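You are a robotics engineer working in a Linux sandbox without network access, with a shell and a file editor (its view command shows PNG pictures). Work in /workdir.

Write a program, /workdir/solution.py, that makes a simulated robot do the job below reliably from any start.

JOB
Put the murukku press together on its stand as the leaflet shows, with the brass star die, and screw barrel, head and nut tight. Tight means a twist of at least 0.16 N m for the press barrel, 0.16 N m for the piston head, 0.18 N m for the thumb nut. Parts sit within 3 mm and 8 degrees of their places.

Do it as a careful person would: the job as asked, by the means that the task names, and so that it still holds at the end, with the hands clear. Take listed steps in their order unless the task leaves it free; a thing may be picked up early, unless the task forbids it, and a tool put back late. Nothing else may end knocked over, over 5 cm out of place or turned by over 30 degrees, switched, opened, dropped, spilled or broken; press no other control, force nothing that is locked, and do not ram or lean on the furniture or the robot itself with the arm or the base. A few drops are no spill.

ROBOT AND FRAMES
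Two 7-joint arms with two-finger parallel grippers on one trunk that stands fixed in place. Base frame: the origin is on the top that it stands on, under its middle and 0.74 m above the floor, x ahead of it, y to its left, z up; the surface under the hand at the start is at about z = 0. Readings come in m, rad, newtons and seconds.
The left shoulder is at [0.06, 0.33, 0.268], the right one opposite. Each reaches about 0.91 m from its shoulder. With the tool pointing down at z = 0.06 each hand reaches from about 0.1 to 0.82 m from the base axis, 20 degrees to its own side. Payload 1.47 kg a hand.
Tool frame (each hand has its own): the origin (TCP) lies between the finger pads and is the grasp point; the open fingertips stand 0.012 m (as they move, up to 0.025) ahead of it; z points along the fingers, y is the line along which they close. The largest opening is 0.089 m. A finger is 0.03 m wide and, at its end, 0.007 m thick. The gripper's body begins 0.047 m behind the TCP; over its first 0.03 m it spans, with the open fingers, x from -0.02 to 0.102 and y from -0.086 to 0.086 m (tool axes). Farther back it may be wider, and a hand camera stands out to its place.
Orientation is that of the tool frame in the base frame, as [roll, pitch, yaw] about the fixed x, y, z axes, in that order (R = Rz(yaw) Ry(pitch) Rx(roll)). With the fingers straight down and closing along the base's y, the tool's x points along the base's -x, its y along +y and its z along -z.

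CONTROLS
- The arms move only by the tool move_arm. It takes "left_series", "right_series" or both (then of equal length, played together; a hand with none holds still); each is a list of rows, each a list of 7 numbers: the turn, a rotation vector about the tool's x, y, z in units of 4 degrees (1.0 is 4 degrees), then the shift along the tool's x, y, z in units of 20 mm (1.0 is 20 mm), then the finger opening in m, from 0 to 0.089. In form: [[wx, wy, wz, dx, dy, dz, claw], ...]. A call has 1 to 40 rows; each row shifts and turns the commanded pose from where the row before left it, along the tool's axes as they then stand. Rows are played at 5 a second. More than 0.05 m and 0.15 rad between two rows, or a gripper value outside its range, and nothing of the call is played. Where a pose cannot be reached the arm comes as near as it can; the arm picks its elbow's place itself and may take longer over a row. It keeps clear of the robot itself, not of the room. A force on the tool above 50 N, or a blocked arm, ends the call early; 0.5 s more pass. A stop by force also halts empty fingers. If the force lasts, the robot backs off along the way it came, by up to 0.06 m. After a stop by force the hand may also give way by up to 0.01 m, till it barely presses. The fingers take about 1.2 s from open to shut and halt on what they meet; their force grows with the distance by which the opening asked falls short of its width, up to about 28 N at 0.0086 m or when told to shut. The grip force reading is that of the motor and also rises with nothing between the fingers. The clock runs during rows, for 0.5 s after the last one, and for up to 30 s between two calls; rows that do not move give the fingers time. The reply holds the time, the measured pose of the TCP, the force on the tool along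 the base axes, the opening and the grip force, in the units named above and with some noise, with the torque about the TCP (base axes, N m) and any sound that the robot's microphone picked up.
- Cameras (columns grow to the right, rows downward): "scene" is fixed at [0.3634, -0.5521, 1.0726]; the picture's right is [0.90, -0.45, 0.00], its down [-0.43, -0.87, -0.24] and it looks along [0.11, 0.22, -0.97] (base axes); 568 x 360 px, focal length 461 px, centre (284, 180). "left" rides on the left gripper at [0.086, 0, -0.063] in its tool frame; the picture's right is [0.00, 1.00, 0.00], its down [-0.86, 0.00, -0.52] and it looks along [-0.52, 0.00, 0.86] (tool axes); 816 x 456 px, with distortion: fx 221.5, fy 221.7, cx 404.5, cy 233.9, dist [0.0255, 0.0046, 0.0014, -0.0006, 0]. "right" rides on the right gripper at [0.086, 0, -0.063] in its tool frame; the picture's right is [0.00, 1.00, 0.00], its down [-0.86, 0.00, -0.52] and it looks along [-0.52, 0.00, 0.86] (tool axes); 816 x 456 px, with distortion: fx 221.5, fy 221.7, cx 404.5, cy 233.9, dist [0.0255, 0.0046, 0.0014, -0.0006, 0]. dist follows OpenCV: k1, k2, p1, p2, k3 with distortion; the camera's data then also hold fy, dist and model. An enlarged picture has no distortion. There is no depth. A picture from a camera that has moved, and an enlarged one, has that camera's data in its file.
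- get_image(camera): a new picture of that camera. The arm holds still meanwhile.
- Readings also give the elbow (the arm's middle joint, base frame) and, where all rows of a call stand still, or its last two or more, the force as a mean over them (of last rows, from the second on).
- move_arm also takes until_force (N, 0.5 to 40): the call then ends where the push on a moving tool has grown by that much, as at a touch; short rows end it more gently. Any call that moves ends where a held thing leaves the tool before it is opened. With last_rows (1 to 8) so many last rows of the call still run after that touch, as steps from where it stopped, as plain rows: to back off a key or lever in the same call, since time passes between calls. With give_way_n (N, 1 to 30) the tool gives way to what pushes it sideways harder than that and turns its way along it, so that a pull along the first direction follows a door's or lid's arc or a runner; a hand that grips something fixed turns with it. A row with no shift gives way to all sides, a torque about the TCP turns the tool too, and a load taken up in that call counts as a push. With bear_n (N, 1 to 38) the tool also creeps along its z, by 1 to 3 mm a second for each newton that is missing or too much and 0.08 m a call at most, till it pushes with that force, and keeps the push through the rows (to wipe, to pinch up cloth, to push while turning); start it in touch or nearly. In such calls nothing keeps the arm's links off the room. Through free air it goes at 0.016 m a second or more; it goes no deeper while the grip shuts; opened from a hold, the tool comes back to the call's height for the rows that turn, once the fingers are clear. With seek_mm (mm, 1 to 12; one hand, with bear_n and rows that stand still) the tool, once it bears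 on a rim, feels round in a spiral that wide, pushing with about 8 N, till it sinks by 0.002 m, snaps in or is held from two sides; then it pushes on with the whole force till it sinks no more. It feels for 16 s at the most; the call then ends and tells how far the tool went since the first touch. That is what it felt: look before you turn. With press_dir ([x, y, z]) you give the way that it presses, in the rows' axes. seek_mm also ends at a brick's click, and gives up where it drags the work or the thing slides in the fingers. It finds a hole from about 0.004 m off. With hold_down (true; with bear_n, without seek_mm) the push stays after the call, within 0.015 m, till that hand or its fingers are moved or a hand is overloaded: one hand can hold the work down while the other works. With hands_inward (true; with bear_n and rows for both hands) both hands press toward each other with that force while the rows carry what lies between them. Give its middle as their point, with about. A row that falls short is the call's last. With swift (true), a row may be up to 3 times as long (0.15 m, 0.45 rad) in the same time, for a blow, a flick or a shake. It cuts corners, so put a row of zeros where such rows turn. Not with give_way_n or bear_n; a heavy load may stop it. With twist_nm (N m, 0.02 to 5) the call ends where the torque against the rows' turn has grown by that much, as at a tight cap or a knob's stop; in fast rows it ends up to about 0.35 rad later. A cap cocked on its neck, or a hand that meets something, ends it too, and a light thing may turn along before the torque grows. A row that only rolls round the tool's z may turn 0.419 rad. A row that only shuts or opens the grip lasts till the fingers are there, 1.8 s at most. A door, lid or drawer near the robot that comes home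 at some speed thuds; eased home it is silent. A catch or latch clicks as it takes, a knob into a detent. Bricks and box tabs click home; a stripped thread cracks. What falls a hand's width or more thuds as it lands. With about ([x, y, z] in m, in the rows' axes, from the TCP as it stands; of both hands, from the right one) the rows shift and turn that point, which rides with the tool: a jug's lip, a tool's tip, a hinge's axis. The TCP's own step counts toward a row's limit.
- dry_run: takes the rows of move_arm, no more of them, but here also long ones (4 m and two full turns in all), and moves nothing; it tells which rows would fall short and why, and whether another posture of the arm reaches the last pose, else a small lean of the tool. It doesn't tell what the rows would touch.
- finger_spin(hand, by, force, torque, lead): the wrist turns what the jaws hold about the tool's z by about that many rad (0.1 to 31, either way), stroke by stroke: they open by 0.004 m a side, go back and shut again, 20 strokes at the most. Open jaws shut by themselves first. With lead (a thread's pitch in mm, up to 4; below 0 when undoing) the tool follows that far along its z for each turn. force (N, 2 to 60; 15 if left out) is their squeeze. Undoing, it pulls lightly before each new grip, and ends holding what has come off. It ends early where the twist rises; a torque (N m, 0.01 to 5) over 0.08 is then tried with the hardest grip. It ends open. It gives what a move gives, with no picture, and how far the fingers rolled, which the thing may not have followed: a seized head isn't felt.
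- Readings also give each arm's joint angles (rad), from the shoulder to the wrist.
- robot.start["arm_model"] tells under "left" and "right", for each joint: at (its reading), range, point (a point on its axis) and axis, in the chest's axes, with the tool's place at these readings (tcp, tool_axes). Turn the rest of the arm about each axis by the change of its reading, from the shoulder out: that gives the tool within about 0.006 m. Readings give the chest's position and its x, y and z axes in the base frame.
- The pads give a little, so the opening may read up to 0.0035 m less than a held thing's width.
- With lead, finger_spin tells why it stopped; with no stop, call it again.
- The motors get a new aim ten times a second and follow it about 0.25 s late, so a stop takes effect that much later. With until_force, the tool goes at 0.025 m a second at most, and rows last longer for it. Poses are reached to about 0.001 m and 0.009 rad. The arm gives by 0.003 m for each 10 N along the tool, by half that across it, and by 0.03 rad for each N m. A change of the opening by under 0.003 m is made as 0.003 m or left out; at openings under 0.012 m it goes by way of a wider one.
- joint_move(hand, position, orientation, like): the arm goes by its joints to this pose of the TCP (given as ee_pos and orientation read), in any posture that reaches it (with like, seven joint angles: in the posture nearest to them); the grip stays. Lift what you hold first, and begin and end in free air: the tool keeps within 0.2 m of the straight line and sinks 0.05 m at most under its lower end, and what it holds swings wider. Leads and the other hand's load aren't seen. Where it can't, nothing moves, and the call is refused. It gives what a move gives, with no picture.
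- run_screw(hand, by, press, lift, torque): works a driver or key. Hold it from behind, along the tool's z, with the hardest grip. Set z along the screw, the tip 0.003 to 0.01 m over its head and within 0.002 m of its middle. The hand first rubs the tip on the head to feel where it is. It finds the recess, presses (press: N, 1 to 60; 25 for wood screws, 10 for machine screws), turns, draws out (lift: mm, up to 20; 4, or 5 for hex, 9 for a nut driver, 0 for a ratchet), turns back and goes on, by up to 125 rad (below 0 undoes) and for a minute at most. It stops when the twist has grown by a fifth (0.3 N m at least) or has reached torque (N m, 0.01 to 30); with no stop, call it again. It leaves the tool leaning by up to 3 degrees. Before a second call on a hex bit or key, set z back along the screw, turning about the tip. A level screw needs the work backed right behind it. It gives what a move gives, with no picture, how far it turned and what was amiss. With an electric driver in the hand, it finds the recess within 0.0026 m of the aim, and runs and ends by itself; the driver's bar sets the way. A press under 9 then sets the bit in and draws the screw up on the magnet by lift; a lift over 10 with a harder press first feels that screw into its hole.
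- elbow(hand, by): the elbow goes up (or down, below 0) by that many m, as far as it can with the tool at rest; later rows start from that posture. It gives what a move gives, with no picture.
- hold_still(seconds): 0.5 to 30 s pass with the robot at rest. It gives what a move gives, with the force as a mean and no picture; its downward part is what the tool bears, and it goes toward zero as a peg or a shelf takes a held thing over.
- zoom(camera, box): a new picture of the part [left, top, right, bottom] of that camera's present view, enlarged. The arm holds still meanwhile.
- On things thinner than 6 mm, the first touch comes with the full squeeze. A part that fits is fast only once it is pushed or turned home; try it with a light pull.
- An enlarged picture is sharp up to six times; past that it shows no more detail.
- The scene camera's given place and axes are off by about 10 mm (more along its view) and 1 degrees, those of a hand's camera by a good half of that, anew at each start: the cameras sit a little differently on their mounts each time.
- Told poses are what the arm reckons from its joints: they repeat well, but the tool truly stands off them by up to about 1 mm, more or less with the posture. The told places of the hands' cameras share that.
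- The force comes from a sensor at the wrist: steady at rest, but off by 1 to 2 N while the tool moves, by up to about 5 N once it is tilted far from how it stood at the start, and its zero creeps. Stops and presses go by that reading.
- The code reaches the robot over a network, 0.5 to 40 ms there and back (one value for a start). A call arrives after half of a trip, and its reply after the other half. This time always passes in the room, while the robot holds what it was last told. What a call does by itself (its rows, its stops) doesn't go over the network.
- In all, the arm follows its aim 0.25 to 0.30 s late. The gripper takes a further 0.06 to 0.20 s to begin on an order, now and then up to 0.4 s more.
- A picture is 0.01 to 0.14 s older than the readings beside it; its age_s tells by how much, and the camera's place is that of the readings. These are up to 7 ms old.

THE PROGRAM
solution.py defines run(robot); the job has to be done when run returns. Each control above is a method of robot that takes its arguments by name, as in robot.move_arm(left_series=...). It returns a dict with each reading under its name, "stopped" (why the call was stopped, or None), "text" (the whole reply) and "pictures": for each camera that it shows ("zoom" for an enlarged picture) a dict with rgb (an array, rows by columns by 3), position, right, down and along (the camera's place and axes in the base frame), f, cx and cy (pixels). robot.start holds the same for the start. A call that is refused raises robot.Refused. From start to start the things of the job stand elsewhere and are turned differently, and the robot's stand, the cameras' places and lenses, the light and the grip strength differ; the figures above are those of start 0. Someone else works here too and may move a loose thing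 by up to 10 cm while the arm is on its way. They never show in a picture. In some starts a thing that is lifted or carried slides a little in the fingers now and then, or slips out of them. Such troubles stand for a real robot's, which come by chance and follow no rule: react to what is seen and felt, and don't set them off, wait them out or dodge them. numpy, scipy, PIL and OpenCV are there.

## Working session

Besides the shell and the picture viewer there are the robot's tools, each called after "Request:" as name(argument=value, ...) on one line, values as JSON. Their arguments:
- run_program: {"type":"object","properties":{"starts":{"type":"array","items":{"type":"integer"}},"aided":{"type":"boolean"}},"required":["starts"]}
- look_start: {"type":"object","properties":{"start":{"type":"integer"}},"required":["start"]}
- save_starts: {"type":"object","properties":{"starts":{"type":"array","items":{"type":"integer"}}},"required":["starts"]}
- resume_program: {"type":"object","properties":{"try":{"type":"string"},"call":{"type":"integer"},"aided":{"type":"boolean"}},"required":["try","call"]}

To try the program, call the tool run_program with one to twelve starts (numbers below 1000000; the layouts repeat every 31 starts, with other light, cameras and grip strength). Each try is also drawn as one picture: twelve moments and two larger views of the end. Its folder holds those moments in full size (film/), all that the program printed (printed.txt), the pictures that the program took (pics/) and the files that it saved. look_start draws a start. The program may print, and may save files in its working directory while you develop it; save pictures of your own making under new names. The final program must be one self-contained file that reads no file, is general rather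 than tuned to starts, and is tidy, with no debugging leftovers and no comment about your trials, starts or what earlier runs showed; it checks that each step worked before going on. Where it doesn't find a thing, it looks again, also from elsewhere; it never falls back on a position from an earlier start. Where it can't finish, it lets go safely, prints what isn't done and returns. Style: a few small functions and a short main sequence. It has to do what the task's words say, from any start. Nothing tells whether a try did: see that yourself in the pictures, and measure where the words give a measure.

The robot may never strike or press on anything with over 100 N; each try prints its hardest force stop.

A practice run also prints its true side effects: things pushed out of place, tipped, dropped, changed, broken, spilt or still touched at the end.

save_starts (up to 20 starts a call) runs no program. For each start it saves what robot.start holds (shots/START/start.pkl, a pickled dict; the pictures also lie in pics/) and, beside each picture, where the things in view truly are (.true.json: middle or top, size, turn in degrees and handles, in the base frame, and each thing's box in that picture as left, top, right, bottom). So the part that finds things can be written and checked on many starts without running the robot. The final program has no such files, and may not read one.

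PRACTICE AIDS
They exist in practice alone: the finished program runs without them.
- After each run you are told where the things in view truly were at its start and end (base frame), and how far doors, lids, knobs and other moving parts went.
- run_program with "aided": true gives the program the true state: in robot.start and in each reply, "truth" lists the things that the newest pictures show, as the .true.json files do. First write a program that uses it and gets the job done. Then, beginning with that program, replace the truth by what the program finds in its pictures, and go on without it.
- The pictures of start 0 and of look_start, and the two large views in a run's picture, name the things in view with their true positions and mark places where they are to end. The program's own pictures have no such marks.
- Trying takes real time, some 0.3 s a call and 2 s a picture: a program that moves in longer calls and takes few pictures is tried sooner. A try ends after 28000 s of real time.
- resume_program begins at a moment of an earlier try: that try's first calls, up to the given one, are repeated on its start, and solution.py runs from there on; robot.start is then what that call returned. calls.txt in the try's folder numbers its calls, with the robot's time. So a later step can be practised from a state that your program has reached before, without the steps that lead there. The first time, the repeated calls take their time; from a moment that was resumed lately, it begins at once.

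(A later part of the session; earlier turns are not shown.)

```bash
cd /workdir && cat dev/src/f_world.py dev/src/g_find.py
```

```text
# ---------------------------------------------------------------- the room and the ways through it

FAR = 0.04
COLUMN = [lathe((66, 0), (66, 200)), lathe((66, 160), (90, 200), (90, 360))]
MAST = [lathe((52, 0), (52, 90)), MM * box((-140, 85), (-28, 28), (80, 125)),
        MM * np.vstack([box((-25, 25), (-22, 22), [120]), box((-250, -200), (-22, 22), [900])])]


class World:
    """All that is known of the workplace."""

    def __init__(self, robot):
        self.things = make_things()
        self.arms = [Arm(robot, side) for side in ("left", "right")]
        columns = [corners + arm.chain.shoulder * (1, 1, 0) for arm in self.arms for corners in COLUMN]
        self.robot_skin = np.vstack([skin(corners, 0.012) for corners in MAST + columns])
        self.leaflet = Thing("leaflet", [("paper", LEAFLET)], spacing=0.012)
        self.boards = [Thing("board", [("board", corners)], spacing=4 * MM) for corners in BOARDS]
        self.walls, self.bare = np.zeros((0, 4)), np.zeros((0, 3))
        self.stack, self.gauged_by = [self.things["stand"]], None

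    @property
    def axis(self):
        """Where the axis of the press meets the table."""
        return self.stack[-1].pose[:3, 3] * (1, 1, 0)

    def take_off(self, part):
        self.stack.remove(part)
        part.lose()

    def place_leaflet(self, frame):
        """The leaflet stands at the back wall; the bench is taken to end a little beyond the robot's work."""
        self.leaflet.pose = frame
        shoulders = apply(inverse(frame), [arm.chain.shoulder for arm in self.arms])[:, 0]
        limits = [(-Y, 0.1), (-X, max(0.72, shoulders.max() + 0.15)), (X, max(0.72, 0.25 - shoulders.min()))]
        self.walls = np.array([[*inward, distance] for inward, distance in limits]) @ inverse(frame)
        for arm in self.arms:
            arm.posts = [arm.drawn_in(0)]
            for way in (0.45, -0.45):
                posts = (arm.drawn_in(way * count) for count in range(1, 4))
                arm.posts += itertools.takewhile(lambda post: self.has_room(arm, post), posts)

    def has_room(self, arm, post):
        bodies, room = arm.chain.bodies([post])
        hand = self.clearance([post], gripper_boxes(OPEN), self.robot_skin)
        return room[0] > 0 and self.inside_walls(bodies[0, 3:]).min() > 0.08 and hand >= FAR

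    def other(self, arm):
        return self.arms[arm is self.arms[0]]

    def located(self, but=()):
        return [thing for thing in self.things.values() if thing.pose is not None and thing not in but]

    def obstacles(self, but=()):
        things = [apply(thing.pose, thing.skin)
                  for thing in self.located(but) + self.boards + [self.leaflet] if thing.pose is not None]
        hands = [apply(arm.pose, skin(corners, 0.008))
                 for arm in self.arms if arm.steadying for corners in gripper_corners(arm.width)]
        return np.vstack([self.robot_skin] + things + hands)

    def inside_walls(self, points):
        return (points @ self.walls[:, :3].T + self.walls[:, 3]).min(-1, initial=1.0)

    def on_bench(self, places):
        """Those of the places that are not behind a wall, under the leaflet or in the robot."""
        outline = apply(self.leaflet.pose, LEAFLET)[:, :2]
        axes = cKDTree([(0, 0)] + [arm.chain.shoulder[:2] for arm in self.arms])
        return places[(self.inside_walls(places) > 0) & (axes.query(places[:, :2])[0] > 0.075)
                      & (in_polygon(places[:, :2], outline[hull_order(outline)]) < 0)]

    def clearance(self, frames, boxes, points, corners=None):
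        """The least distance of the boxes, carried through these poses, to the points, the table and the walls."""
        if corners is None:
            corners = np.vstack([box(*limits.T) for limits in boxes])
        low, high, least = boxes[:, 0].min(0) - FAR, boxes[:, 1].max(0) + FAR, FAR
        for frame in frames:
            local, placed = apply(inverse(frame), points), apply(frame, corners)
            near = local[((local > low) & (local < high)).all(1)]
            least = min(least, box_distance(near, boxes), placed[:, 2].min(), self.inside_walls(placed).min() - 0.02)
        return least

    def distances(self, arm, bodies):
        """How far each of these bodies of an arm keeps from the other arm at each place where that may wait."""
        other = self.other(arm)
        waiting = other.chain.bodies([other.pose] if other.steadying else other.posts)[0]
        return np.array([cKDTree(body).query(bodies)[0].min(1) for body in waiting])

    def reaches(self, arm, frames, ease=0.0):
        """For each tool pose, whether the arm gets there at ease, clear of walls, leaflet and the other arm."""
        bodies, room = arm.chain.bodies(frames)
        limbs = bodies[:, 3:12]
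        clear = self.distances(arm, bodies).max(0) > (0.1 if self.other(arm).steadying else 0.14)
        clear &= self.inside_walls(limbs).min(1) > 0.08
        clear &= cKDTree(apply(self.leaflet.pose, self.leaflet.skin)).query(limbs)[0].min(1) > 0.08
        return clear & (room > ease)


def between(start, goal, stride=0.02):
    step = change(start, goal)
    count = max(1, math.ceil(max(np.linalg.norm(step[:3]) / stride, np.linalg.norm(step[3:]) / (6 * stride))))
    return [nudge(start, step * (index + 1) / count) for index in range(count)]


def within_reach(arm, frame):
    """The pose, drawn toward the shoulder as far as the arm needs it."""
    wrist = frame[:3, 3] - 0.27 * frame[:3, 2] - arm.chain.shoulder
    excess = np.linalg.norm(wrist[:2]) - math.sqrt(max(0.67 ** 2 - wrist[2] ** 2, 0.01))
    return shifted(frame, -max(excess, 0) * unit(wrist * (1, 1, 0)))


def routes(arm, goal):
    """Ways to the goal, the lowest first: up, across with the wrist turning the way that its joint allows, down."""
    start, end = arm.aim, arm.chain.solve(goal[None])[0][0]
    count = 2 + int(max(np.abs(end - arm.joints).max() / 0.35, gap(start, goal) / 0.08))
    arc = arm.chain.forward(np.linspace(arm.joints, end, count))[0]
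    line = np.linspace(start[:3, 3], goal[:3, 3], count)
    for height in (0.0, 0.1, 0.14, 0.18, 0.22, 0.27, 0.32, 0.38, 0.44):
        if height == 0 or height > line[:, 2].min():
            for bend in (0.0, 1.0, -1.0):
                places = line + bend * (arc[:, :3, 3] - line) * (1, 1, 0)
                places[:, 2] = np.maximum(places[:, 2], height)
                axes = [start[:3, :3], *arc[1:-1, :3, :3], goal[:3, :3]]
                stops = [pose(*stop) for stop in zip(places, axes)]
                yield [within_reach(arm, stop) if height else stop for stop in stops] + [goal]


def route_is_free(world, arm, route, widening):
    """Whether hand and load keep a safe distance; from a tight place at either end it has to grow at this rate."""
    frames = [frame for pair in zip([arm.aim] + route, route) for frame in between(*pair)]
    points = world.obstacles(but=[arm.load])
    bodies = [(np.eye(4), gripper_boxes(max(arm.width, arm.claw)), None)]
    if arm.load:
        bounds = np.array([(corners.min(0), corners.max(0)) for _, corners in arm.load.pieces])
        bodies.append((arm.grasp.hold, bounds, arm.load.corners))
    for offset, boxes, corners in bodies:
        ends = [(end, world.clearance([end @ offset], boxes, points, corners)) for end in (arm.aim, route[-1])]
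        for frame in frames[::-1]:
            needed = min(room - 2 * MM + widening * max(0, gap(frame, end) - 0.03) for end, room in ends)
            if world.clearance([frame @ offset], boxes, points, corners) < min(needed, 0.015):
                return False
    return True


def go_by_free_route(world, arm, goal, onward=()):
    """Goes to a pose if there is a free way there, and on from there through the onward poses."""
    free = ((route, stride) for widening, stride in ((1.0, 0.03 if arm.load else 0.045), (0.03, 0.015))
            for route in routes(arm, goal) if route_is_free(world, arm, route, widening))
    for route, stride in itertools.islice(free, 7):
        if arm.can_go(route + list(onward)):
            arm.go(*route, stride=stride)
            return True
    return False


def make_way(world, arm, goal):
    """Sends the other arm to the post that leaves an arm the most room on its way."""
    other = world.other(arm)
    if not other.steadying:
        bodies = arm.chain.bodies(between(arm.aim, goal, 0.1))[0]
        room = np.minimum(world.distances(arm, bodies).min(1), 0.24)
        away = np.array([gap(other.pose, post) for post in other.posts])
        for index in np.argsort(0.04 * (away > 0.02) + 0.02 * away - room):
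            if away[index] < 0.02 or go_by_free_route(world, other, other.posts[index]):
                break


def try_travel(world, arm, goal, onward=()):
    make_way(world, arm, goal)
    return go_by_free_route(world, arm, goal, onward)


def travel(world, arm, goal):
    """Moves the hand, with what it holds, to a pose in free air."""
    if not try_travel(world, arm, goal):
        raise Trouble(f"no free way for the {arm.side} arm")


# ---------------------------------------------------------------- finding things in pictures

def spread(places, turns):
    """Every one of the turns at every one of the places."""
    frames = np.tile(np.eye(4), (len(places), len(turns), 1, 1))
    frames[..., :3, :3], frames[..., :3, 3] = turns, np.asarray(places)[:, None]
    return frames.reshape(-1, 4, 4)


def headings(step, end=360):
    return [turn(math.radians(angle) * Z) for angle in range(0, end, step)]


def grid(middle, half, step):
    line = np.arange(-half, half, step)
    return np.dstack([*np.meshgrid(line + middle[0], line + middle[1]), np.zeros((len(line),) * 2)]).reshape(-1, 3)


def agreement(views, marks, frames):
    """For each pose, how well the pictures show the marks, each a colour, a weight and some points."""
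    if len(frames) > 4000:
        return np.concatenate([agreement(views, marks, half) for half in np.array_split(frames, 2)])
    total = np.zeros(len(frames))
    for colour, weight, points in marks:
        placed = points @ frames[:, :3, :3].transpose(0, 2, 1) + frames[:, None, :3, 3]
        shown = np.reshape([view.shows(colour, placed) for view in views], (len(views), *placed.shape[:2]))
        counts = np.isfinite(shown).sum(0)
        total += weight * (np.nansum(shown, 0) / np.maximum(counts, 1) * np.minimum(1, counts / 2)).mean(1)
    return total


def best_place(views, marks, frames, step, angle):
    """The level pose, searched from those given, at which the pictures show the marks best, and how well."""
    scores = agreement(views, marks, frames)
    for scale in 0.6 ** np.arange(1, 7):
        turns = [turn(math.radians(sign * scale * angle) * Z) for sign in (-1, 0, 1)]
        nudges = spread(scale * step * box((-1, 0, 1), (-1, 0, 1), [0]), turns)
        frames = (frames[np.argsort(-scores)[:12], None] @ nudges).reshape(-1, 4, 4)
        scores = agreement(views, marks, frames)
    return frames[scores.argmax()], scores.max()


def circle(radius, x=0.0, y=0.0, count=8):
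    return np.array([(x, y, 0) + radius * level(2 * math.pi * index / count) for index in range(count)])


def leaflet_marks():
    """The leaflet's brown drawings, the paper round them and along its rim, and the table before it."""
    face = pose(-0.0965 * Y, turn(math.radians(62) * X))
    drawings = [(-148, 212, 22, 44), (-102, 25, 17, 30), (94, 41, 26, 41)]
    brown = np.vstack([circle(inner, x, y) for x, y, inner, _ in drawings])
    paper = np.vstack([circle(outer, x, y, 2) for x, y, _, outer in drawings]
                      + [box(range(-200, 201, 50), [7], [0]), box((-204, 204), (40, 90, 140), [0])])
    table = np.vstack([box(range(-200, 201, 50), [-106], [0]), box((-222, 222), [-90], [0])])
    return [("wood", 0.4, apply(face, MM * brown)), ("paper", 0.3, apply(face, MM * paper)), ("table", 0.3, MM * table)]


def find_leaflet(views):
    frames = spread(grid((0, 0), 1.0, 0.025), headings(8))
    distance = np.linalg.norm(frames[:, :3, 3], axis=1)
    facing = (frames[:, :3, 1] * frames[:, :3, 3]).sum(1) > 0.4 * distance
    ahead = (frames[:, 0, 3] > 0) & (distance > 0.3) & (distance < 1.0)
    return best_place(views, leaflet_marks(), frames[facing & ahead], 0.025, 8)


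def stand_marks():
    on_top, around = circle(0.048, count=24) + 0.022 * Z, circle(0.074, count=24) + 0.011 * Z
    return [("wood", 1.0, on_top), ("wood", -1.0, around)]


def rim(half, beyond, height):
    """Points that run round a rectangle, this far outside it."""
    (x, y), along = half + beyond, np.linspace(-0.9, 0.9, 7)
    return np.vstack([box(x * along, (-y, y), [height]), box((-x, x), y * along, [height])])


def find_board(board, views, middle, others):
    """The pose of a board near a place, and how well the pictures show it there."""
    inside, outside = rim(board.corners.max(0)[:2], -0.008, board.height), rim(board.corners.max(0)[:2], 0.012, 0)
    marks = [("board", 0.5, inside), ("table", -0.5, inside), ("table", 0.5, outside), ("board", -0.5, outside)]
    frame, score = best_place(views, marks, spread(grid(middle, 0.2, 0.016), headings(6, 180)), 0.016, 6)
    return fit(board, frame, views, RESTING, others=others)[0], score


def resting(thing, angle):
    """The pose of a thing that lies at this angle with its middle above the origin."""
    axes = turn(math.radians(angle) * X)
    return pose(-((thing.corners - thing.middle) @ axes[2]).min() * Z, axes) @ pose(-thing.middle)


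def marks_of(thing, frame):
    """Points that show the colours of a thing in this pose, seen from above, and points round it that do not."""
    pieces = [(colour, apply(frame, corners)) for colour, corners in thing.pieces if colour in thing.colours]
    points = np.random.default_rng(0).uniform(-1, 1, (4000, 2)) * (thing.radius + 0.012)
    depths = np.array([in_polygon(points, corners[hull_order(corners[:, :2]), :2]) for _, corners in pieces])
    if thing.hole and abs(frame[2, 2]) > 0.9:
        depths = np.minimum(depths, np.linalg.norm(points, axis=1) - thing.hole[0][:, 0].max())
    nearest, depth = depths.argmax(0), depths.max(0)
    points = np.c_[points, np.array([corners[:, 2].mean() for _, corners in pieces])[nearest]]
    colours = np.array([colour for colour, _ in pieces])[nearest]
    inside, outside = np.flatnonzero(depth > 2 * MM)[:30], np.flatnonzero(np.abs(depth + 0.008) < 0.003)[:30]
    return [(thing.colours[0], -1.0, points[outside])] + [
        (colour, np.mean(colours[inside] == colour), points[inside][colours[inside] == colour])
        for colour in set(colours[inside])]


def proposals(thing, views, places, others):
    """Poses, at some of the places, at which the pictures show something like the thing."""
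    patch = [(thing.colours[0], 1.0, np.zeros((1, 3)))]
    coloured = np.max([agreement(views, patch, spread(places + z * Z, [np.eye(3)])) for z in (0.003, 0.022)], 0) > 0.45
    taken = [apply(other.pose, other.skin)[:, :2] for other in others]
    free = cKDTree(np.vstack(taken + [[(9, 9)]])).query(places[:, :2])[0] > 4 * MM
    near = cKDTree(np.vstack([places[coloured & free], 9 * Z])).query(places)[0] < 0.7 * thing.radius
    places, found = np.vstack([places[near & free] + z * Z for z in LEVELS]), []
    for angle in thing.rests if len(places) else ():
        frame = resting(thing, angle)
        is_round = angle % 180 == 0 and thing.name != "crank"
        frames = spread(places, headings(360 if is_round else 20))
        scores = agreement(views, marks_of(thing, frame), frames)
        for _ in range(3):
            best = frames[scores.argmax()]
            found.append((scores.max(), best @ frame))
            alike = (np.linalg.norm(frames[:, :2, 3] - best[:2, 3], axis=1) < thing.radius / 2)
            scores[alike & (frames[:, :3, 0] @ best[:3, 0] > 0)] = -1
    least = max([0.25] + [0.6 * score for score, _ in found])
    return [frame for score, frame in found if score >= least]


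def settle(thing, start, views, others):
    """The pose near start that matches the pictures, put level where the thing stands flat, and its match."""
    place = apply(start, thing.middle)
    views = sorted((view for view in views if view.covers(place)), key=lambda view: gap(view.camera, start))[:4]
    others = [other for other in others if np.linalg.norm(other.centre - place) < other.radius + thing.radius + 0.06]
    frame, match = fit(thing, start, views, others=others)
    upright = swing(frame[:3, 2], np.sign(frame[2, 2]) * Z) @ frame[:3, :3]
    flat = pose(apply(frame, thing.middle), upright) @ pose(-thing.middle)
    low = apply(flat, thing.corners)[:, 2].min()
    drop = min((height - low for height in LEVELS), key=abs)
    if abs(frame[2, 2]) > (0.95 if thing.tall else 0.85) and (abs(drop) < 6 * MM or len(views) == 1):
        flat, flat_match = fit(thing, shifted(flat, drop * Z), views, RESTING, COARSE_TO_FINE[2:], others)
        if flat_match > match - 0.12 or abs(frame[2, 2]) > 0.995:
            return flat, flat_match + 0.1
    return frame, match


def plain_band(along, roughness):
    """The distance between the thread and the groove at the barrel's end from which the places along it count."""
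    capped = np.minimum(roughness, np.percentile(roughness[(along > MM) & (along < 8 * MM)], 70))
    falling = np.convolve(capped, np.repeat((-1, 1), 11), "same")
    thread = along[np.argmax(np.where(np.abs(along - 8.5 * MM) < 3 * MM, falling, -9))]
    groove = np.where(np.abs(along - thread - 12.5 * MM) < 2.5 * MM, ndimage.gaussian_filter1d(roughness, 2.5), -9)
    return along[np.argmax(groove)] - thread


def ends_mistaken(barrel, views):
    """Whether a lying barrel points the other way: its plain band is 11 mm wide at the foot, and 13 at the top."""
    along, lead = np.arange(-25, 501) * 0.2 * MM, 0.0
    for view in views:
        facing = bearing(apply(inverse(barrel.pose), view.camera[:3, 3]))
        strip = [0.025 * level(facing + angle) + along[:, None] * Z for angle in np.linspace(-0.9, 0.9, 40)]
        pixels = view.project(apply(barrel.pose, strip))[0].astype(np.float32)
        light = logs(cv2.remap(view.rgb, pixels, None, cv2.INTER_LINEAR))[..., 1]
        roughness = np.abs(np.gradient(light, axis=1)).mean(0)
        lead += plain_band(along, roughness) - plain_band(along, roughness[::-1])
    return lead > 0


def top_mistaken(nut, views):
    """Whether a level nut is the other way up: on its back, its dark hole stands above the knurled wheel."""
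    lead, hole = 0.0, np.vstack([circle(radius * MM, count=16) for radius in (1.5, 2, 2.5)])
    for view in views:
        frame = fit(nut, nut.pose, [view], RESTING, COARSE_TO_FINE[3:])[0]
        face, light = apply(frame, 9.25 * MM * Z) + 4.75 * MM * Z, logs(view.rgb)[..., 1]
        for sign, rise in ((1, 0.0), (-1, 4.5 * MM)):
            lead += sign * ndimage.map_coordinates(light, view.project(face + rise * Z + hole)[0].T[::-1], order=1).mean()
    return lead * nut.pose[2, 2] > 0


def mistaken(thing, views):
    """Whether a thing that has the same outline both ways has been taken the wrong way round."""
    if thing.name == "barrel":
        return abs(thing.pose[2, 2]) < 0.5 and ends_mistaken(thing, views)
    return thing.name == "nut" and abs(thing.pose[2, 2]) > 0.99 and top_mistaken(thing, views)
```

```bash
cd /workdir && cat dev/src/h_look.py dev/src/i_grasp.py
```

```text
# ---------------------------------------------------------------- looking round

YAWS = np.radians(np.arange(0, 360, 15))
GOOD_MATCH = 0.5


def viewpoints(world, arm, place, height):
    """Poses from which an arm's camera sees a place, with their wrist angles, lines of sight and costs."""
    backs = np.repeat((0.0, 0.05, 0.1, 0.15, 0.22), len(YAWS))
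    frames = np.array([from_above(place * (1, 1, 0) + height * Z - back * level(yaw), yaw)
                       for back, yaw in zip(backs, itertools.cycle(YAWS))])
    points, hand = world.obstacles(), gripper_boxes(OPEN)
    fine = [reached and world.clearance([frame], hand, points) > 0.02
            for frame, reached in zip(frames, world.reaches(arm, frames))]
    sights = (frames[fine] @ arm.mount)[:, :3, 3] - place
    wrists = arm.chain.solve(frames)[0][fine, 6]
    return frames[fine], wrists, sights / np.linalg.norm(sights, axis=1)[:, None], 4 * backs[fine]


def best_viewer(world, place, height):
    """The arm that sees a place best from two sides, preferring one that is at work and near the bench's middle."""
    def cost(arm):
        _, _, sights, costs = viewpoints(world, arm, place, height)
        pairs = costs + costs[:, None] - 2 * np.minimum(np.linalg.norm(sights - sights[:, None], axis=2), 0.8)
        aside = np.linalg.norm((apply(world.leaflet.pose, -0.28 * Y) - arm.chain.shoulder)[:2]) > 0.62
        return pairs.min(initial=9.0) + 0.9 * aside + 0.15 * (arm.waiting)
    return min(world.arms, key=cost)


def look_round(world, arm, place, radius, heights):
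    """Enlarged views of a place, one from each height, from sides as different as they can be."""
    views, earlier = [], []
    arm.claw = OPEN
    for height in heights:
        frames, wrists, sights, costs = viewpoints(world, arm, place, height)
        turning = np.abs(wrists - arm.joints[6])
        if earlier:
            costs = costs + 0.03 * turning - 2 * np.minimum(cKDTree(earlier).query(sights)[0], 0.8)
        elif len(costs):
            costs = costs + 0.1 * turning - 2 * np.minimum(np.linalg.norm(sights - sights[:, None], axis=2)
                                                          - costs / 2, 0.8).max(1)
        for index in np.argsort(costs)[:8]:
            if try_travel(world, arm, frames[index]):
                views.append(arm.zoom(place, radius))
                earlier.append(sights[index])
                break
    return views


def neighbours(world, thing):
    """The things that may hide part of a thing, or pass for it."""
    return world.located(but=[thing] if "wood" in thing.colours else [thing, world.stack[0]])


def identify(world, thing, views, middle, half, shunned=()):
    """Looks for a thing in the pictures, within a square; notes its pose and tells whether it was found."""
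    others, places = neighbours(world, thing), world.on_bench(grid(middle, half, thing.radius / 5))
    best = GOOD_MATCH
    for start in proposals(thing, views, places, others) + ([] if thing.pose is None else [thing.pose]):
        frame, match = settle(thing, start, views, others)
        centre = apply(frame, thing.middle)
        match -= 0.3 * sum(np.linalg.norm(centre - place) < 0.015 for place in shunned)
        match -= 0.3 * ramp(np.linalg.norm(centre - middle), 0.45, 0.7)
        match -= 0.3 * ramp(np.abs(apply(frame, thing.corners)[:, 2].min() - LEVELS).min(), 4 * MM, 10 * MM)
        if match > best and sum(view.covers(centre) for view in views) > 1:
            thing.pose, best = frame, match
    return best > GOOD_MATCH


def calibrate(world, arm):
    """Learns how an arm's camera sits on its mount, unless that is known."""
    if not arm.eye.calibrated:
        stand, low = world.stack[0], max(0.14, max(part.top for part in world.stack) + 0.06)
        views = look_round(world, arm, stand.centre, 0.1, low + np.array([0.1, 0, 0.08, 0]))
        frame = stand.pose
        if len(views) < 3 or fit_mounting(arm.eye, stand, views, world.located(but=[stand])) < 0.6:
            arm.eye.error, stand.pose = np.eye(4), frame
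            raise Trouble(f"the {arm.side} camera has no clear view of the stand")
        arm.eye.calibrated = True


def stations(world):
    """Places that cover the bench: first the row along the leaflet, then the next one, then the rest."""
    rows = [(x, y, 0) for y in (-0.24, -0.5) for x in (-0.39, -0.13, 0.13, 0.39)]
    rest = [(x, y, 0) for y in (0, -0.24, -0.5) for x in (-0.62, 0.62)] + [(x, 0, 0) for x in (-0.36, 0.36)]
    return apply(world.leaflet.pose, rows + rest)


def view_station(world, place):
    return look_round(world, best_viewer(world, place, 0.27), place, 0.19, (0.27, 0.27))


def nearest_first(places, near):
    return places[np.argsort(np.linalg.norm(places - near, axis=1))]


def search(world, thing):
    """Looks for a thing where it was lost, then all over the bench; shuns what was mistaken for it before."""
    places = stations(world)
    if thing.lost_at is not None:
        places = [thing.lost_at * (1, 1, 0), *nearest_first(places, thing.lost_at)]
    for place in places:
        if identify(world, thing, view_station(world, place), place, 0.22, thing.mirages):
            return
    thing.mirages = []
    raise Trouble(f"the {thing.name} is nowhere in sight")


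def close_views(world, arm, place, radius, top):
    calibrate(world, arm)
    return look_round(world, arm, place, radius + 0.025, [max(0.14, top + 0.07)] * 2)


def inspect(world, arm, thing):
    """Measures a thing's pose from close by; tells whether it is still about where it was."""
    views = close_views(world, arm, thing.centre, thing.radius, thing.top)
    if views and not identify(world, thing, views, thing.centre, 0.06):
        thing.mirages.append(thing.centre)
        thing.lose()
    elif views and mistaken(thing, views):
        thing.pose = thing.flipped()
    return bool(views) and thing.pose is not None


def spot_stand(world, views, middle, half):
    """Looks for the stand in the pictures and puts it, with what is on it, where it is seen."""
    stand = world.stack[0]
    frame, score = best_place(views, stand_marks(), spread(grid(middle, half, 0.02), [np.eye(3)]), 0.02, 0)
    if score > 0.55:
        for part in world.stack[1:]:
            part.pose = shifted(part.pose, frame[:3, 3] - stand.pose[:3, 3])
        stand.pose = frame
    return score > 0.55


def fit_stack(world, views):
    """The place of the stand and that of the axis of the round parts on it, as the pictures show them, or None."""
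    stand, parts = world.stack[0], [part for part in world.stack[1:] if part.name in ("ring", "barrel", "head")]
    frame, match = fit(stand, stand.pose, views, RESTING, others=world.located(but=[stand]))
    axis, axis_match = frame, match
    if parts:
        pieces = [(colour, np.maximum(corners + part.pose[2, 3] * Z, (-1, -1, stand.height)))
                  for part in parts for colour, corners in part.pieces]
        start = pose(world.axis + frame[:3, 3] - stand.pose[:3, 3])
        axis, axis_match = fit(Thing("press", pieces, spacing=1), start, views, RESTING, COARSE_TO_FINE[2:],
                               world.located(but=[stand, world.things["star die"], *parts]))
    return (frame[:3, 3], axis[:3, 3]) if min(match, axis_match) > 0.45 and gap(frame, axis) < 5 * MM else None


def gauge_stack(world, arm):
    """Measures where the press stands, as this arm sees it; searches for it if it has been moved."""
    crank = world.things["crank"]
    for _ in range(2):
        top, around = max(part.top for part in world.stack), world.axis
        views = close_views(world, arm, around + top / 2 * Z, 0.055 + top / 4, top)
        if crank in world.stack:
            crank.pose = best_place(views, marks_of(crank, np.eye(4)), spread([crank.pose[:3, 3]], headings(10)), 0, 10)[0]
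        if found := fit_stack(world, views):
            for part in world.stack:
                part.pose[:2, 3] = found[part is not world.stack[0]][:2]
            world.gauged_by = arm
            return
        places = [around, *nearest_first(stations(world), around)[:4]]
        if not any(spot_stand(world, view_station(world, place), place, 0.2) for place in places):
            break
    raise Trouble("the stand is not in clear sight")


def get_bearings(world, robot):
    """Finds the leaflet, and with it the bench and the walls, and draws both hands up and back."""
    scene = robot.start["pictures"]["scene"]
    views = [View(scene, Eye(scene))] + [View(arm.lens, arm.eye, arm.own_parts()) for arm in world.arms]
    for swivel in (0.8, 1.6, None):
        frame, score = find_leaflet(views)
        if score > 0.5:
            world.place_leaflet(frame)
            for arm in world.arms:
                arm.go(pose(arm.posts[0][:3, 3], arm.aim[:3, :3]))
            return
        for arm in world.arms if swivel else ():
            arm.go(shifted(arm.aim, 0.03 * Z))
            arm.go(arm.aim @ pose(axes=turn(-math.copysign(swivel, arm.joints[6]) * Z)))
            views = views[-4:] + [arm.look()]
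    raise Trouble("the leaflet is not in sight")


def map_table(world, views):
    """Finds the two boards, and the bare parts of the table."""
    middles = apply(world.leaflet.pose, [(-0.3, -0.24, 0), (0.3, -0.24, 0)])
    found = [[find_board(board, views, middle, world.located()) for middle in middles] for board in world.boards]
    crossed = found[0][1][1] + found[1][0][1] > found[0][0][1] + found[1][1][1] + 0.1
    world.boards[0].pose, world.boards[1].pose = found[0][int(crossed)][0], found[1][1 - crossed][0]
    places = grid(middles.mean(0), 0.7, 0.01)
    table = np.nan_to_num([view.shows("table", places) for view in views]).max(0) > 0.5
    side = round(len(places) ** 0.5)
    table = ndimage.binary_erosion(ndimage.binary_closing(table.reshape(side, side)), iterations=3)
    world.bare = world.on_bench(places[table.ravel()])


def survey(world):
    """Maps the bench: the stand, the boards, the bare table and whatever parts are in sight."""
    middle, views = apply(world.leaflet.pose, -0.26 * Y), []
    for row in np.split(stations(world)[:8], 2):
        views += [view for place in row for view in view_station(world, place)]
        if spot_stand(world, views, middle, 0.5):
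            break
    else:
        raise Trouble("the stand is not in sight")
    for arm in sorted(world.arms, key=lambda arm: arm.waiting):
        if any(view.eye is arm.eye for view in views):
            calibrate(world, arm)
    nearby = spread(grid(world.leaflet.pose[:3, 3], 0.03, 0.01), [world.leaflet.pose[:3, :3]])
    frame, score = best_place(views, leaflet_marks(), nearby, 0.01, 3)
    if score > 0.5:
        world.leaflet.pose = frame
    for thing in world.things.values():
        if thing.pose is None:
            identify(world, thing, views, middle, 0.7)
    map_table(world, views)


# ---------------------------------------------------------------- taking things up and setting them down

STANDOFF = 0.07


class Grasp:
    """A way to hold a thing: the tool's pose, the thing's pose in the tool frame, and the width at the pads.

    In a grazing grasp a corner of each fingertip slides over whatever a low thing lies on.
    """

    def __init__(self, tool, hold, width, cost, grazing=False):
        self.tool, self.hold, self.width, self.cost, self.grazing = tool, hold, width, cost, grazing
        self.opening = min(OPEN, width + (0.008 if grazing else 0.014))


def backed(frame, distance):
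    return shifted(frame, -distance * frame[:3, 2])


def slant(tool):
    """The angle between the fingers and straight down."""
    return math.acos(np.clip(-tool[2, 2], -1, 1))


def best_first(options, costs, extra):
    """The options in the order of their costs plus an extra cost that takes long to reckon; None rules one out."""
    heap = [(cost, index, False) for index, cost in enumerate(costs) if cost < math.inf]
    heapq.heapify(heap)
    while heap:
        cost, index, complete = heapq.heappop(heap)
        if complete:
            yield cost, options[index]
        elif (more := extra(options[index])) is not None:
            heapq.heappush(heap, (cost + more, index, True))


def unlike(options, tool_of, count):
    """The first few of the options whose tool poses differ well from those before them."""
    earlier = []
    for _, option in options:
        steps = [change(tool, tool_of(option)) for tool in earlier]
        if all(np.linalg.norm(step[:3]) > 0.04 or np.linalg.norm(step[3:]) > 0.33 for step in steps):
            earlier.append(tool_of(option))
            yield option
            if len(earlier) == count:
                return


def all_grasps(thing, direct):
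    """Grasps across the thing's waists. A direct one can put it onto the press as it is."""
    waists, pitches = thing.waists, range(-180, 180, 10)
    if direct:
        waists, pitches = waists[:1], range(-30, 31, 5) if thing.thin else [0] * (tilt_of(thing.pose) < 6)
    for frame, (x, z, width, depth), yaw, pitch in itertools.product(thing.like_poses(), waists, YAWS, pitches):
        axes = turn(yaw * Z) @ turn(math.radians(pitch) * Y) @ DOWN
        up = frame[2, :3] @ axes
        if up[2] > -0.45:
            continue
        cost = slant(frame @ pose(axes=axes)) ** 2 + slant(axes) ** 2 + 3 * up[1] ** 2
        for deep, aside in itertools.product((1.0, 0.7), (0.0, 0.008) if abs(up[0]) > 0.1 else (0.0,)):
            tool = pose((x, 0, z) + axes @ (math.copysign(aside, up[0]), 0, deep * depth - finger_tip(width)), axes)
            if apply(frame @ tool, box((-0.015, 0.015), [0], [finger_tip(width)]))[:, 2].min() > MM:
                yield Grasp(frame @ tool, inverse(tool), width, cost + (1 - deep) + 15 * aside)
        if thing.height < 0.02 and abs(frame[2, 2]) > 0.999 and abs(up[0]) > 0.4:
            ground = (frame[2, 2] < 0) * thing.height * Z
            tool = pose(ground + axes @ (math.copysign(0.012, up[0]), 0, -finger_tip(width)), axes)
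            yield Grasp(frame @ tool, inverse(tool), width, cost + 0.7, grazing=True)


def fits_round(thing, grasp):
    """Whether the hand touches the thing with its pads alone."""
    return box_distance(apply(grasp.hold, thing.skin), gripper_boxes(grasp.width + 1.5 * MM)) > 0.4 * MM


def room_at(world, tool, grasp, points):
    """The hand's clearance as it comes to this pose or leaves it."""
    way = [backed(tool, distance) for distance in (0, 0.02, 0.045, STANDOFF)]
    return min(world.clearance(way, gripper_boxes(grasp.opening), points),
               world.clearance(way[:1], gripper_boxes(grasp.width), points))


def reachable(world, arm, tools, ease=0.0):
    return world.reaches(arm, tools, ease) & world.reaches(arm, [backed(tool, STANDOFF) for tool in tools], ease)


def stances(thing, grasp):
    """Costs and poses of the tool that set a thing on the table at the origin; a small one may fall a little."""
    tool, hand = inverse(grasp.hold), np.vstack(gripper_corners(grasp.width))
    options = []
    for lean in np.radians((0, 90, -90) if thing.tall else range(-100, 101, 10)):
        axes = turn(lean * tool[:3, 1])
        stance = pose(-(thing.corners @ axes[2]).min() * Z, axes) @ tool
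        if slant(stance) < 1.23:
            fall = max(0, 0.8 * MM - apply(stance, hand)[:, 2].min())
            if fall <= (0 if thing.tall else 0.02):
                options.append((3 * abs(lean) + 60 * fall, shifted(stance, fall * Z)))
    return sorted(options, key=lambda option: option[0])


def grasps_for(world, arm, thing, direct):
    """The grasps that an arm can take, with their costs, the best first."""
    points = world.obstacles(but=[thing])
    points = points[np.linalg.norm(points - thing.centre, axis=1) < 0.42]
    grasps = list(all_grasps(thing, direct))
    if grasps:
        grasps = list(itertools.compress(grasps, reachable(world, arm, [grasp.tool for grasp in grasps])))

    def least(grasp):
        return 3 * max(0, slant(inverse(grasp.hold)) - 1.23)

    def extra(grasp):
        tool = shifted(grasp.tool, 0.005 * grasp.grazing * Z)
        room = fits_round(thing, grasp) and room_at(world, tool, grasp, points)
        if room > MM and (ends := [(0.0,)] if direct else stances(thing, grasp)):
            outward = tool[:3, 0] @ unit(tool[:3, 3] - arm.chain.shoulder)
            return ends[0][0] - least(grasp) + 0.4 * ramp(-room, -6 * MM, 0) + 0.05 * (1 - outward)
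        return None
    return best_first(grasps, [grasp.cost + least(grasp) for grasp in grasps], extra)


def last_look(world, arm, thing):
    """Makes sure, just before the fingers go down, that a thing is where it was measured."""
    view = arm.zoom(thing.centre, thing.radius + 0.025)
    frame, match = fit(thing, thing.pose, [view], RESTING, others=neighbours(world, thing))
    if match < 0.4 or np.linalg.norm(apply(frame, thing.middle) - thing.centre) > 5 * MM:
        raise Trouble(f"the {thing.name} has been moved")


def pick(world, arm, thing, direct):
    """Takes a thing up; tells whether the arm could get at it."""
    for grasp in unlike(grasps_for(world, arm, thing, direct), lambda grasp: grasp.tool, 8):
        arm.claw, lifted = grasp.opening, shifted(grasp.tool, 0.04 * Z)
        if try_travel(world, arm, backed(grasp.tool, STANDOFF), [grasp.tool, lifted]):
            break
    else:
        return False
    last_look(world, arm, thing)
    arm.go(backed(grasp.tool, 0.04))
    bumped = arm.feel(shifted(grasp.tool, 0.007 * grasp.grazing * Z), 6, 3 * MM)
    if grasp.grazing and not bumped:
        arm.feel(shifted(grasp.tool, -0.005 * Z), 2, 0.5 * MM)
    if bumped or not arm.shut_on(grasp.width):
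        arm.grip(grasp.opening)
        arm.go(backed(arm.aim, STANDOFF), stride=0.015)
        raise Trouble(f"the fingers have missed the {thing.name}")
    arm.load, arm.grasp = thing, grasp
    arm.go(lifted, stride=0.01)
    return True


def look_in_hand(arm):
    """Notes it if the load has slid or swung in the fingers by more than a picture could mistake."""
    thing, grasp = arm.load, arm.grasp
    thing.pose = arm.pose @ grasp.hold
    if "brass" in thing.colours:
        view = arm.zoom(thing.centre, thing.radius + 0.015, True)
        frame, match = fit(thing, thing.pose, [view], GRIPPED, axes=arm.pose[:3, :3])
        hold = inverse(arm.pose) @ frame
        slide = apply(hold, thing.middle) - apply(grasp.hold, thing.middle)
        if match > 0.5 and (np.linalg.norm(slide[::2]) > 4.5 * MM or np.linalg.norm(change(grasp.hold, hold)[3:]) > 0.16):
            grasp.hold = shifted(hold, -slide[1] * Y)


def let_go(arm):
    thing, arm.load = arm.load, None
    thing.pose = arm.pose @ arm.grasp.hold
    arm.grip(arm.grasp.opening)
    arm.go(backed(arm.aim, STANDOFF), stride=0.015)


def free_spots(world, thing):
    """Bare places with room round them, and their costs: best within easy reach of an arm that works at the stand."""
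    room = cKDTree(world.obstacles(but=[thing])[:, :2]).query(world.bare[:, :2])[0]
    spread_out = np.linalg.norm(thing.corners[:, :2], axis=1).max()
    costs = (np.linalg.norm(world.bare - thing.centre, axis=1) + np.linalg.norm(world.bare - world.axis, axis=1)
             + 8 * np.maximum(0.11 - room, 0))
    reach = [np.linalg.norm((world.bare - arm.chain.shoulder)[:, :2], axis=1) for arm in builders(world)]
    costs += 15 * np.maximum(np.abs(np.array(reach) - 0.45) - 0.15, 0).min(0)
    costs += 10 * np.maximum(0.17 - cKDTree(world.robot_skin[:, :2]).query(world.bare[:, :2])[0], 0)
    costs += 10 * np.maximum(0.18 - world.bare[:, 0], 0)
    chosen = []
    for index in np.argsort(costs):
        apart = all(np.linalg.norm(world.bare[index] - spot) > 0.05 for spot, _ in chosen)
        if apart and room[index] > spread_out + 0.02 and len(chosen) < 20:
            chosen.append((world.bare[index], costs[index]))
    return chosen


def put_down(world, arm):
    """Sets the load on a bare spot, as upright as the grip allows; if that is lying, it points another way."""
    thing, grasp, points = arm.load, arm.grasp, world.obstacles(but=[arm.load])
    ends = [(tool := pose(spot, turn(yaw * Z)) @ stance, cost + more + (tool @ grasp.hold)[:2, 2] @ thing.pose[:2, 2])
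            for more, stance in stances(thing, grasp)[:4] for spot, cost in free_spots(world, thing) for yaw in YAWS[::2]]
    ends = list(itertools.compress(ends, reachable(world, arm, [end[0] for end in ends]))) if ends else []

    def extra(end):
        room = room_at(world, shifted(end[0], 0.012 * Z), grasp, points)
        turning = np.linalg.norm(change(arm.aim, end[0])[3:])
        return 0.1 * turning + ramp(-room, -0.012, 0) if room > 6 * MM else None
    for tool, _ in unlike(best_first(ends, [end[1] for end in ends], extra), lambda end: end[0], 12):
        if try_travel(world, arm, shifted(tool, 0.04 * Z), [tool, backed(tool, STANDOFF)]):
            break
    else:
        raise Trouble(f"no room to put the {thing.name} down")
    frame = tool @ grasp.hold
    look_in_hand(arm)
    tool = frame @ inverse(grasp.hold)
    arm.go(shifted(tool, 0.035 * Z))
    arm.feel(shifted(tool, -0.012 * Z), 3, 1.5 * MM)
    let_go(arm)
```

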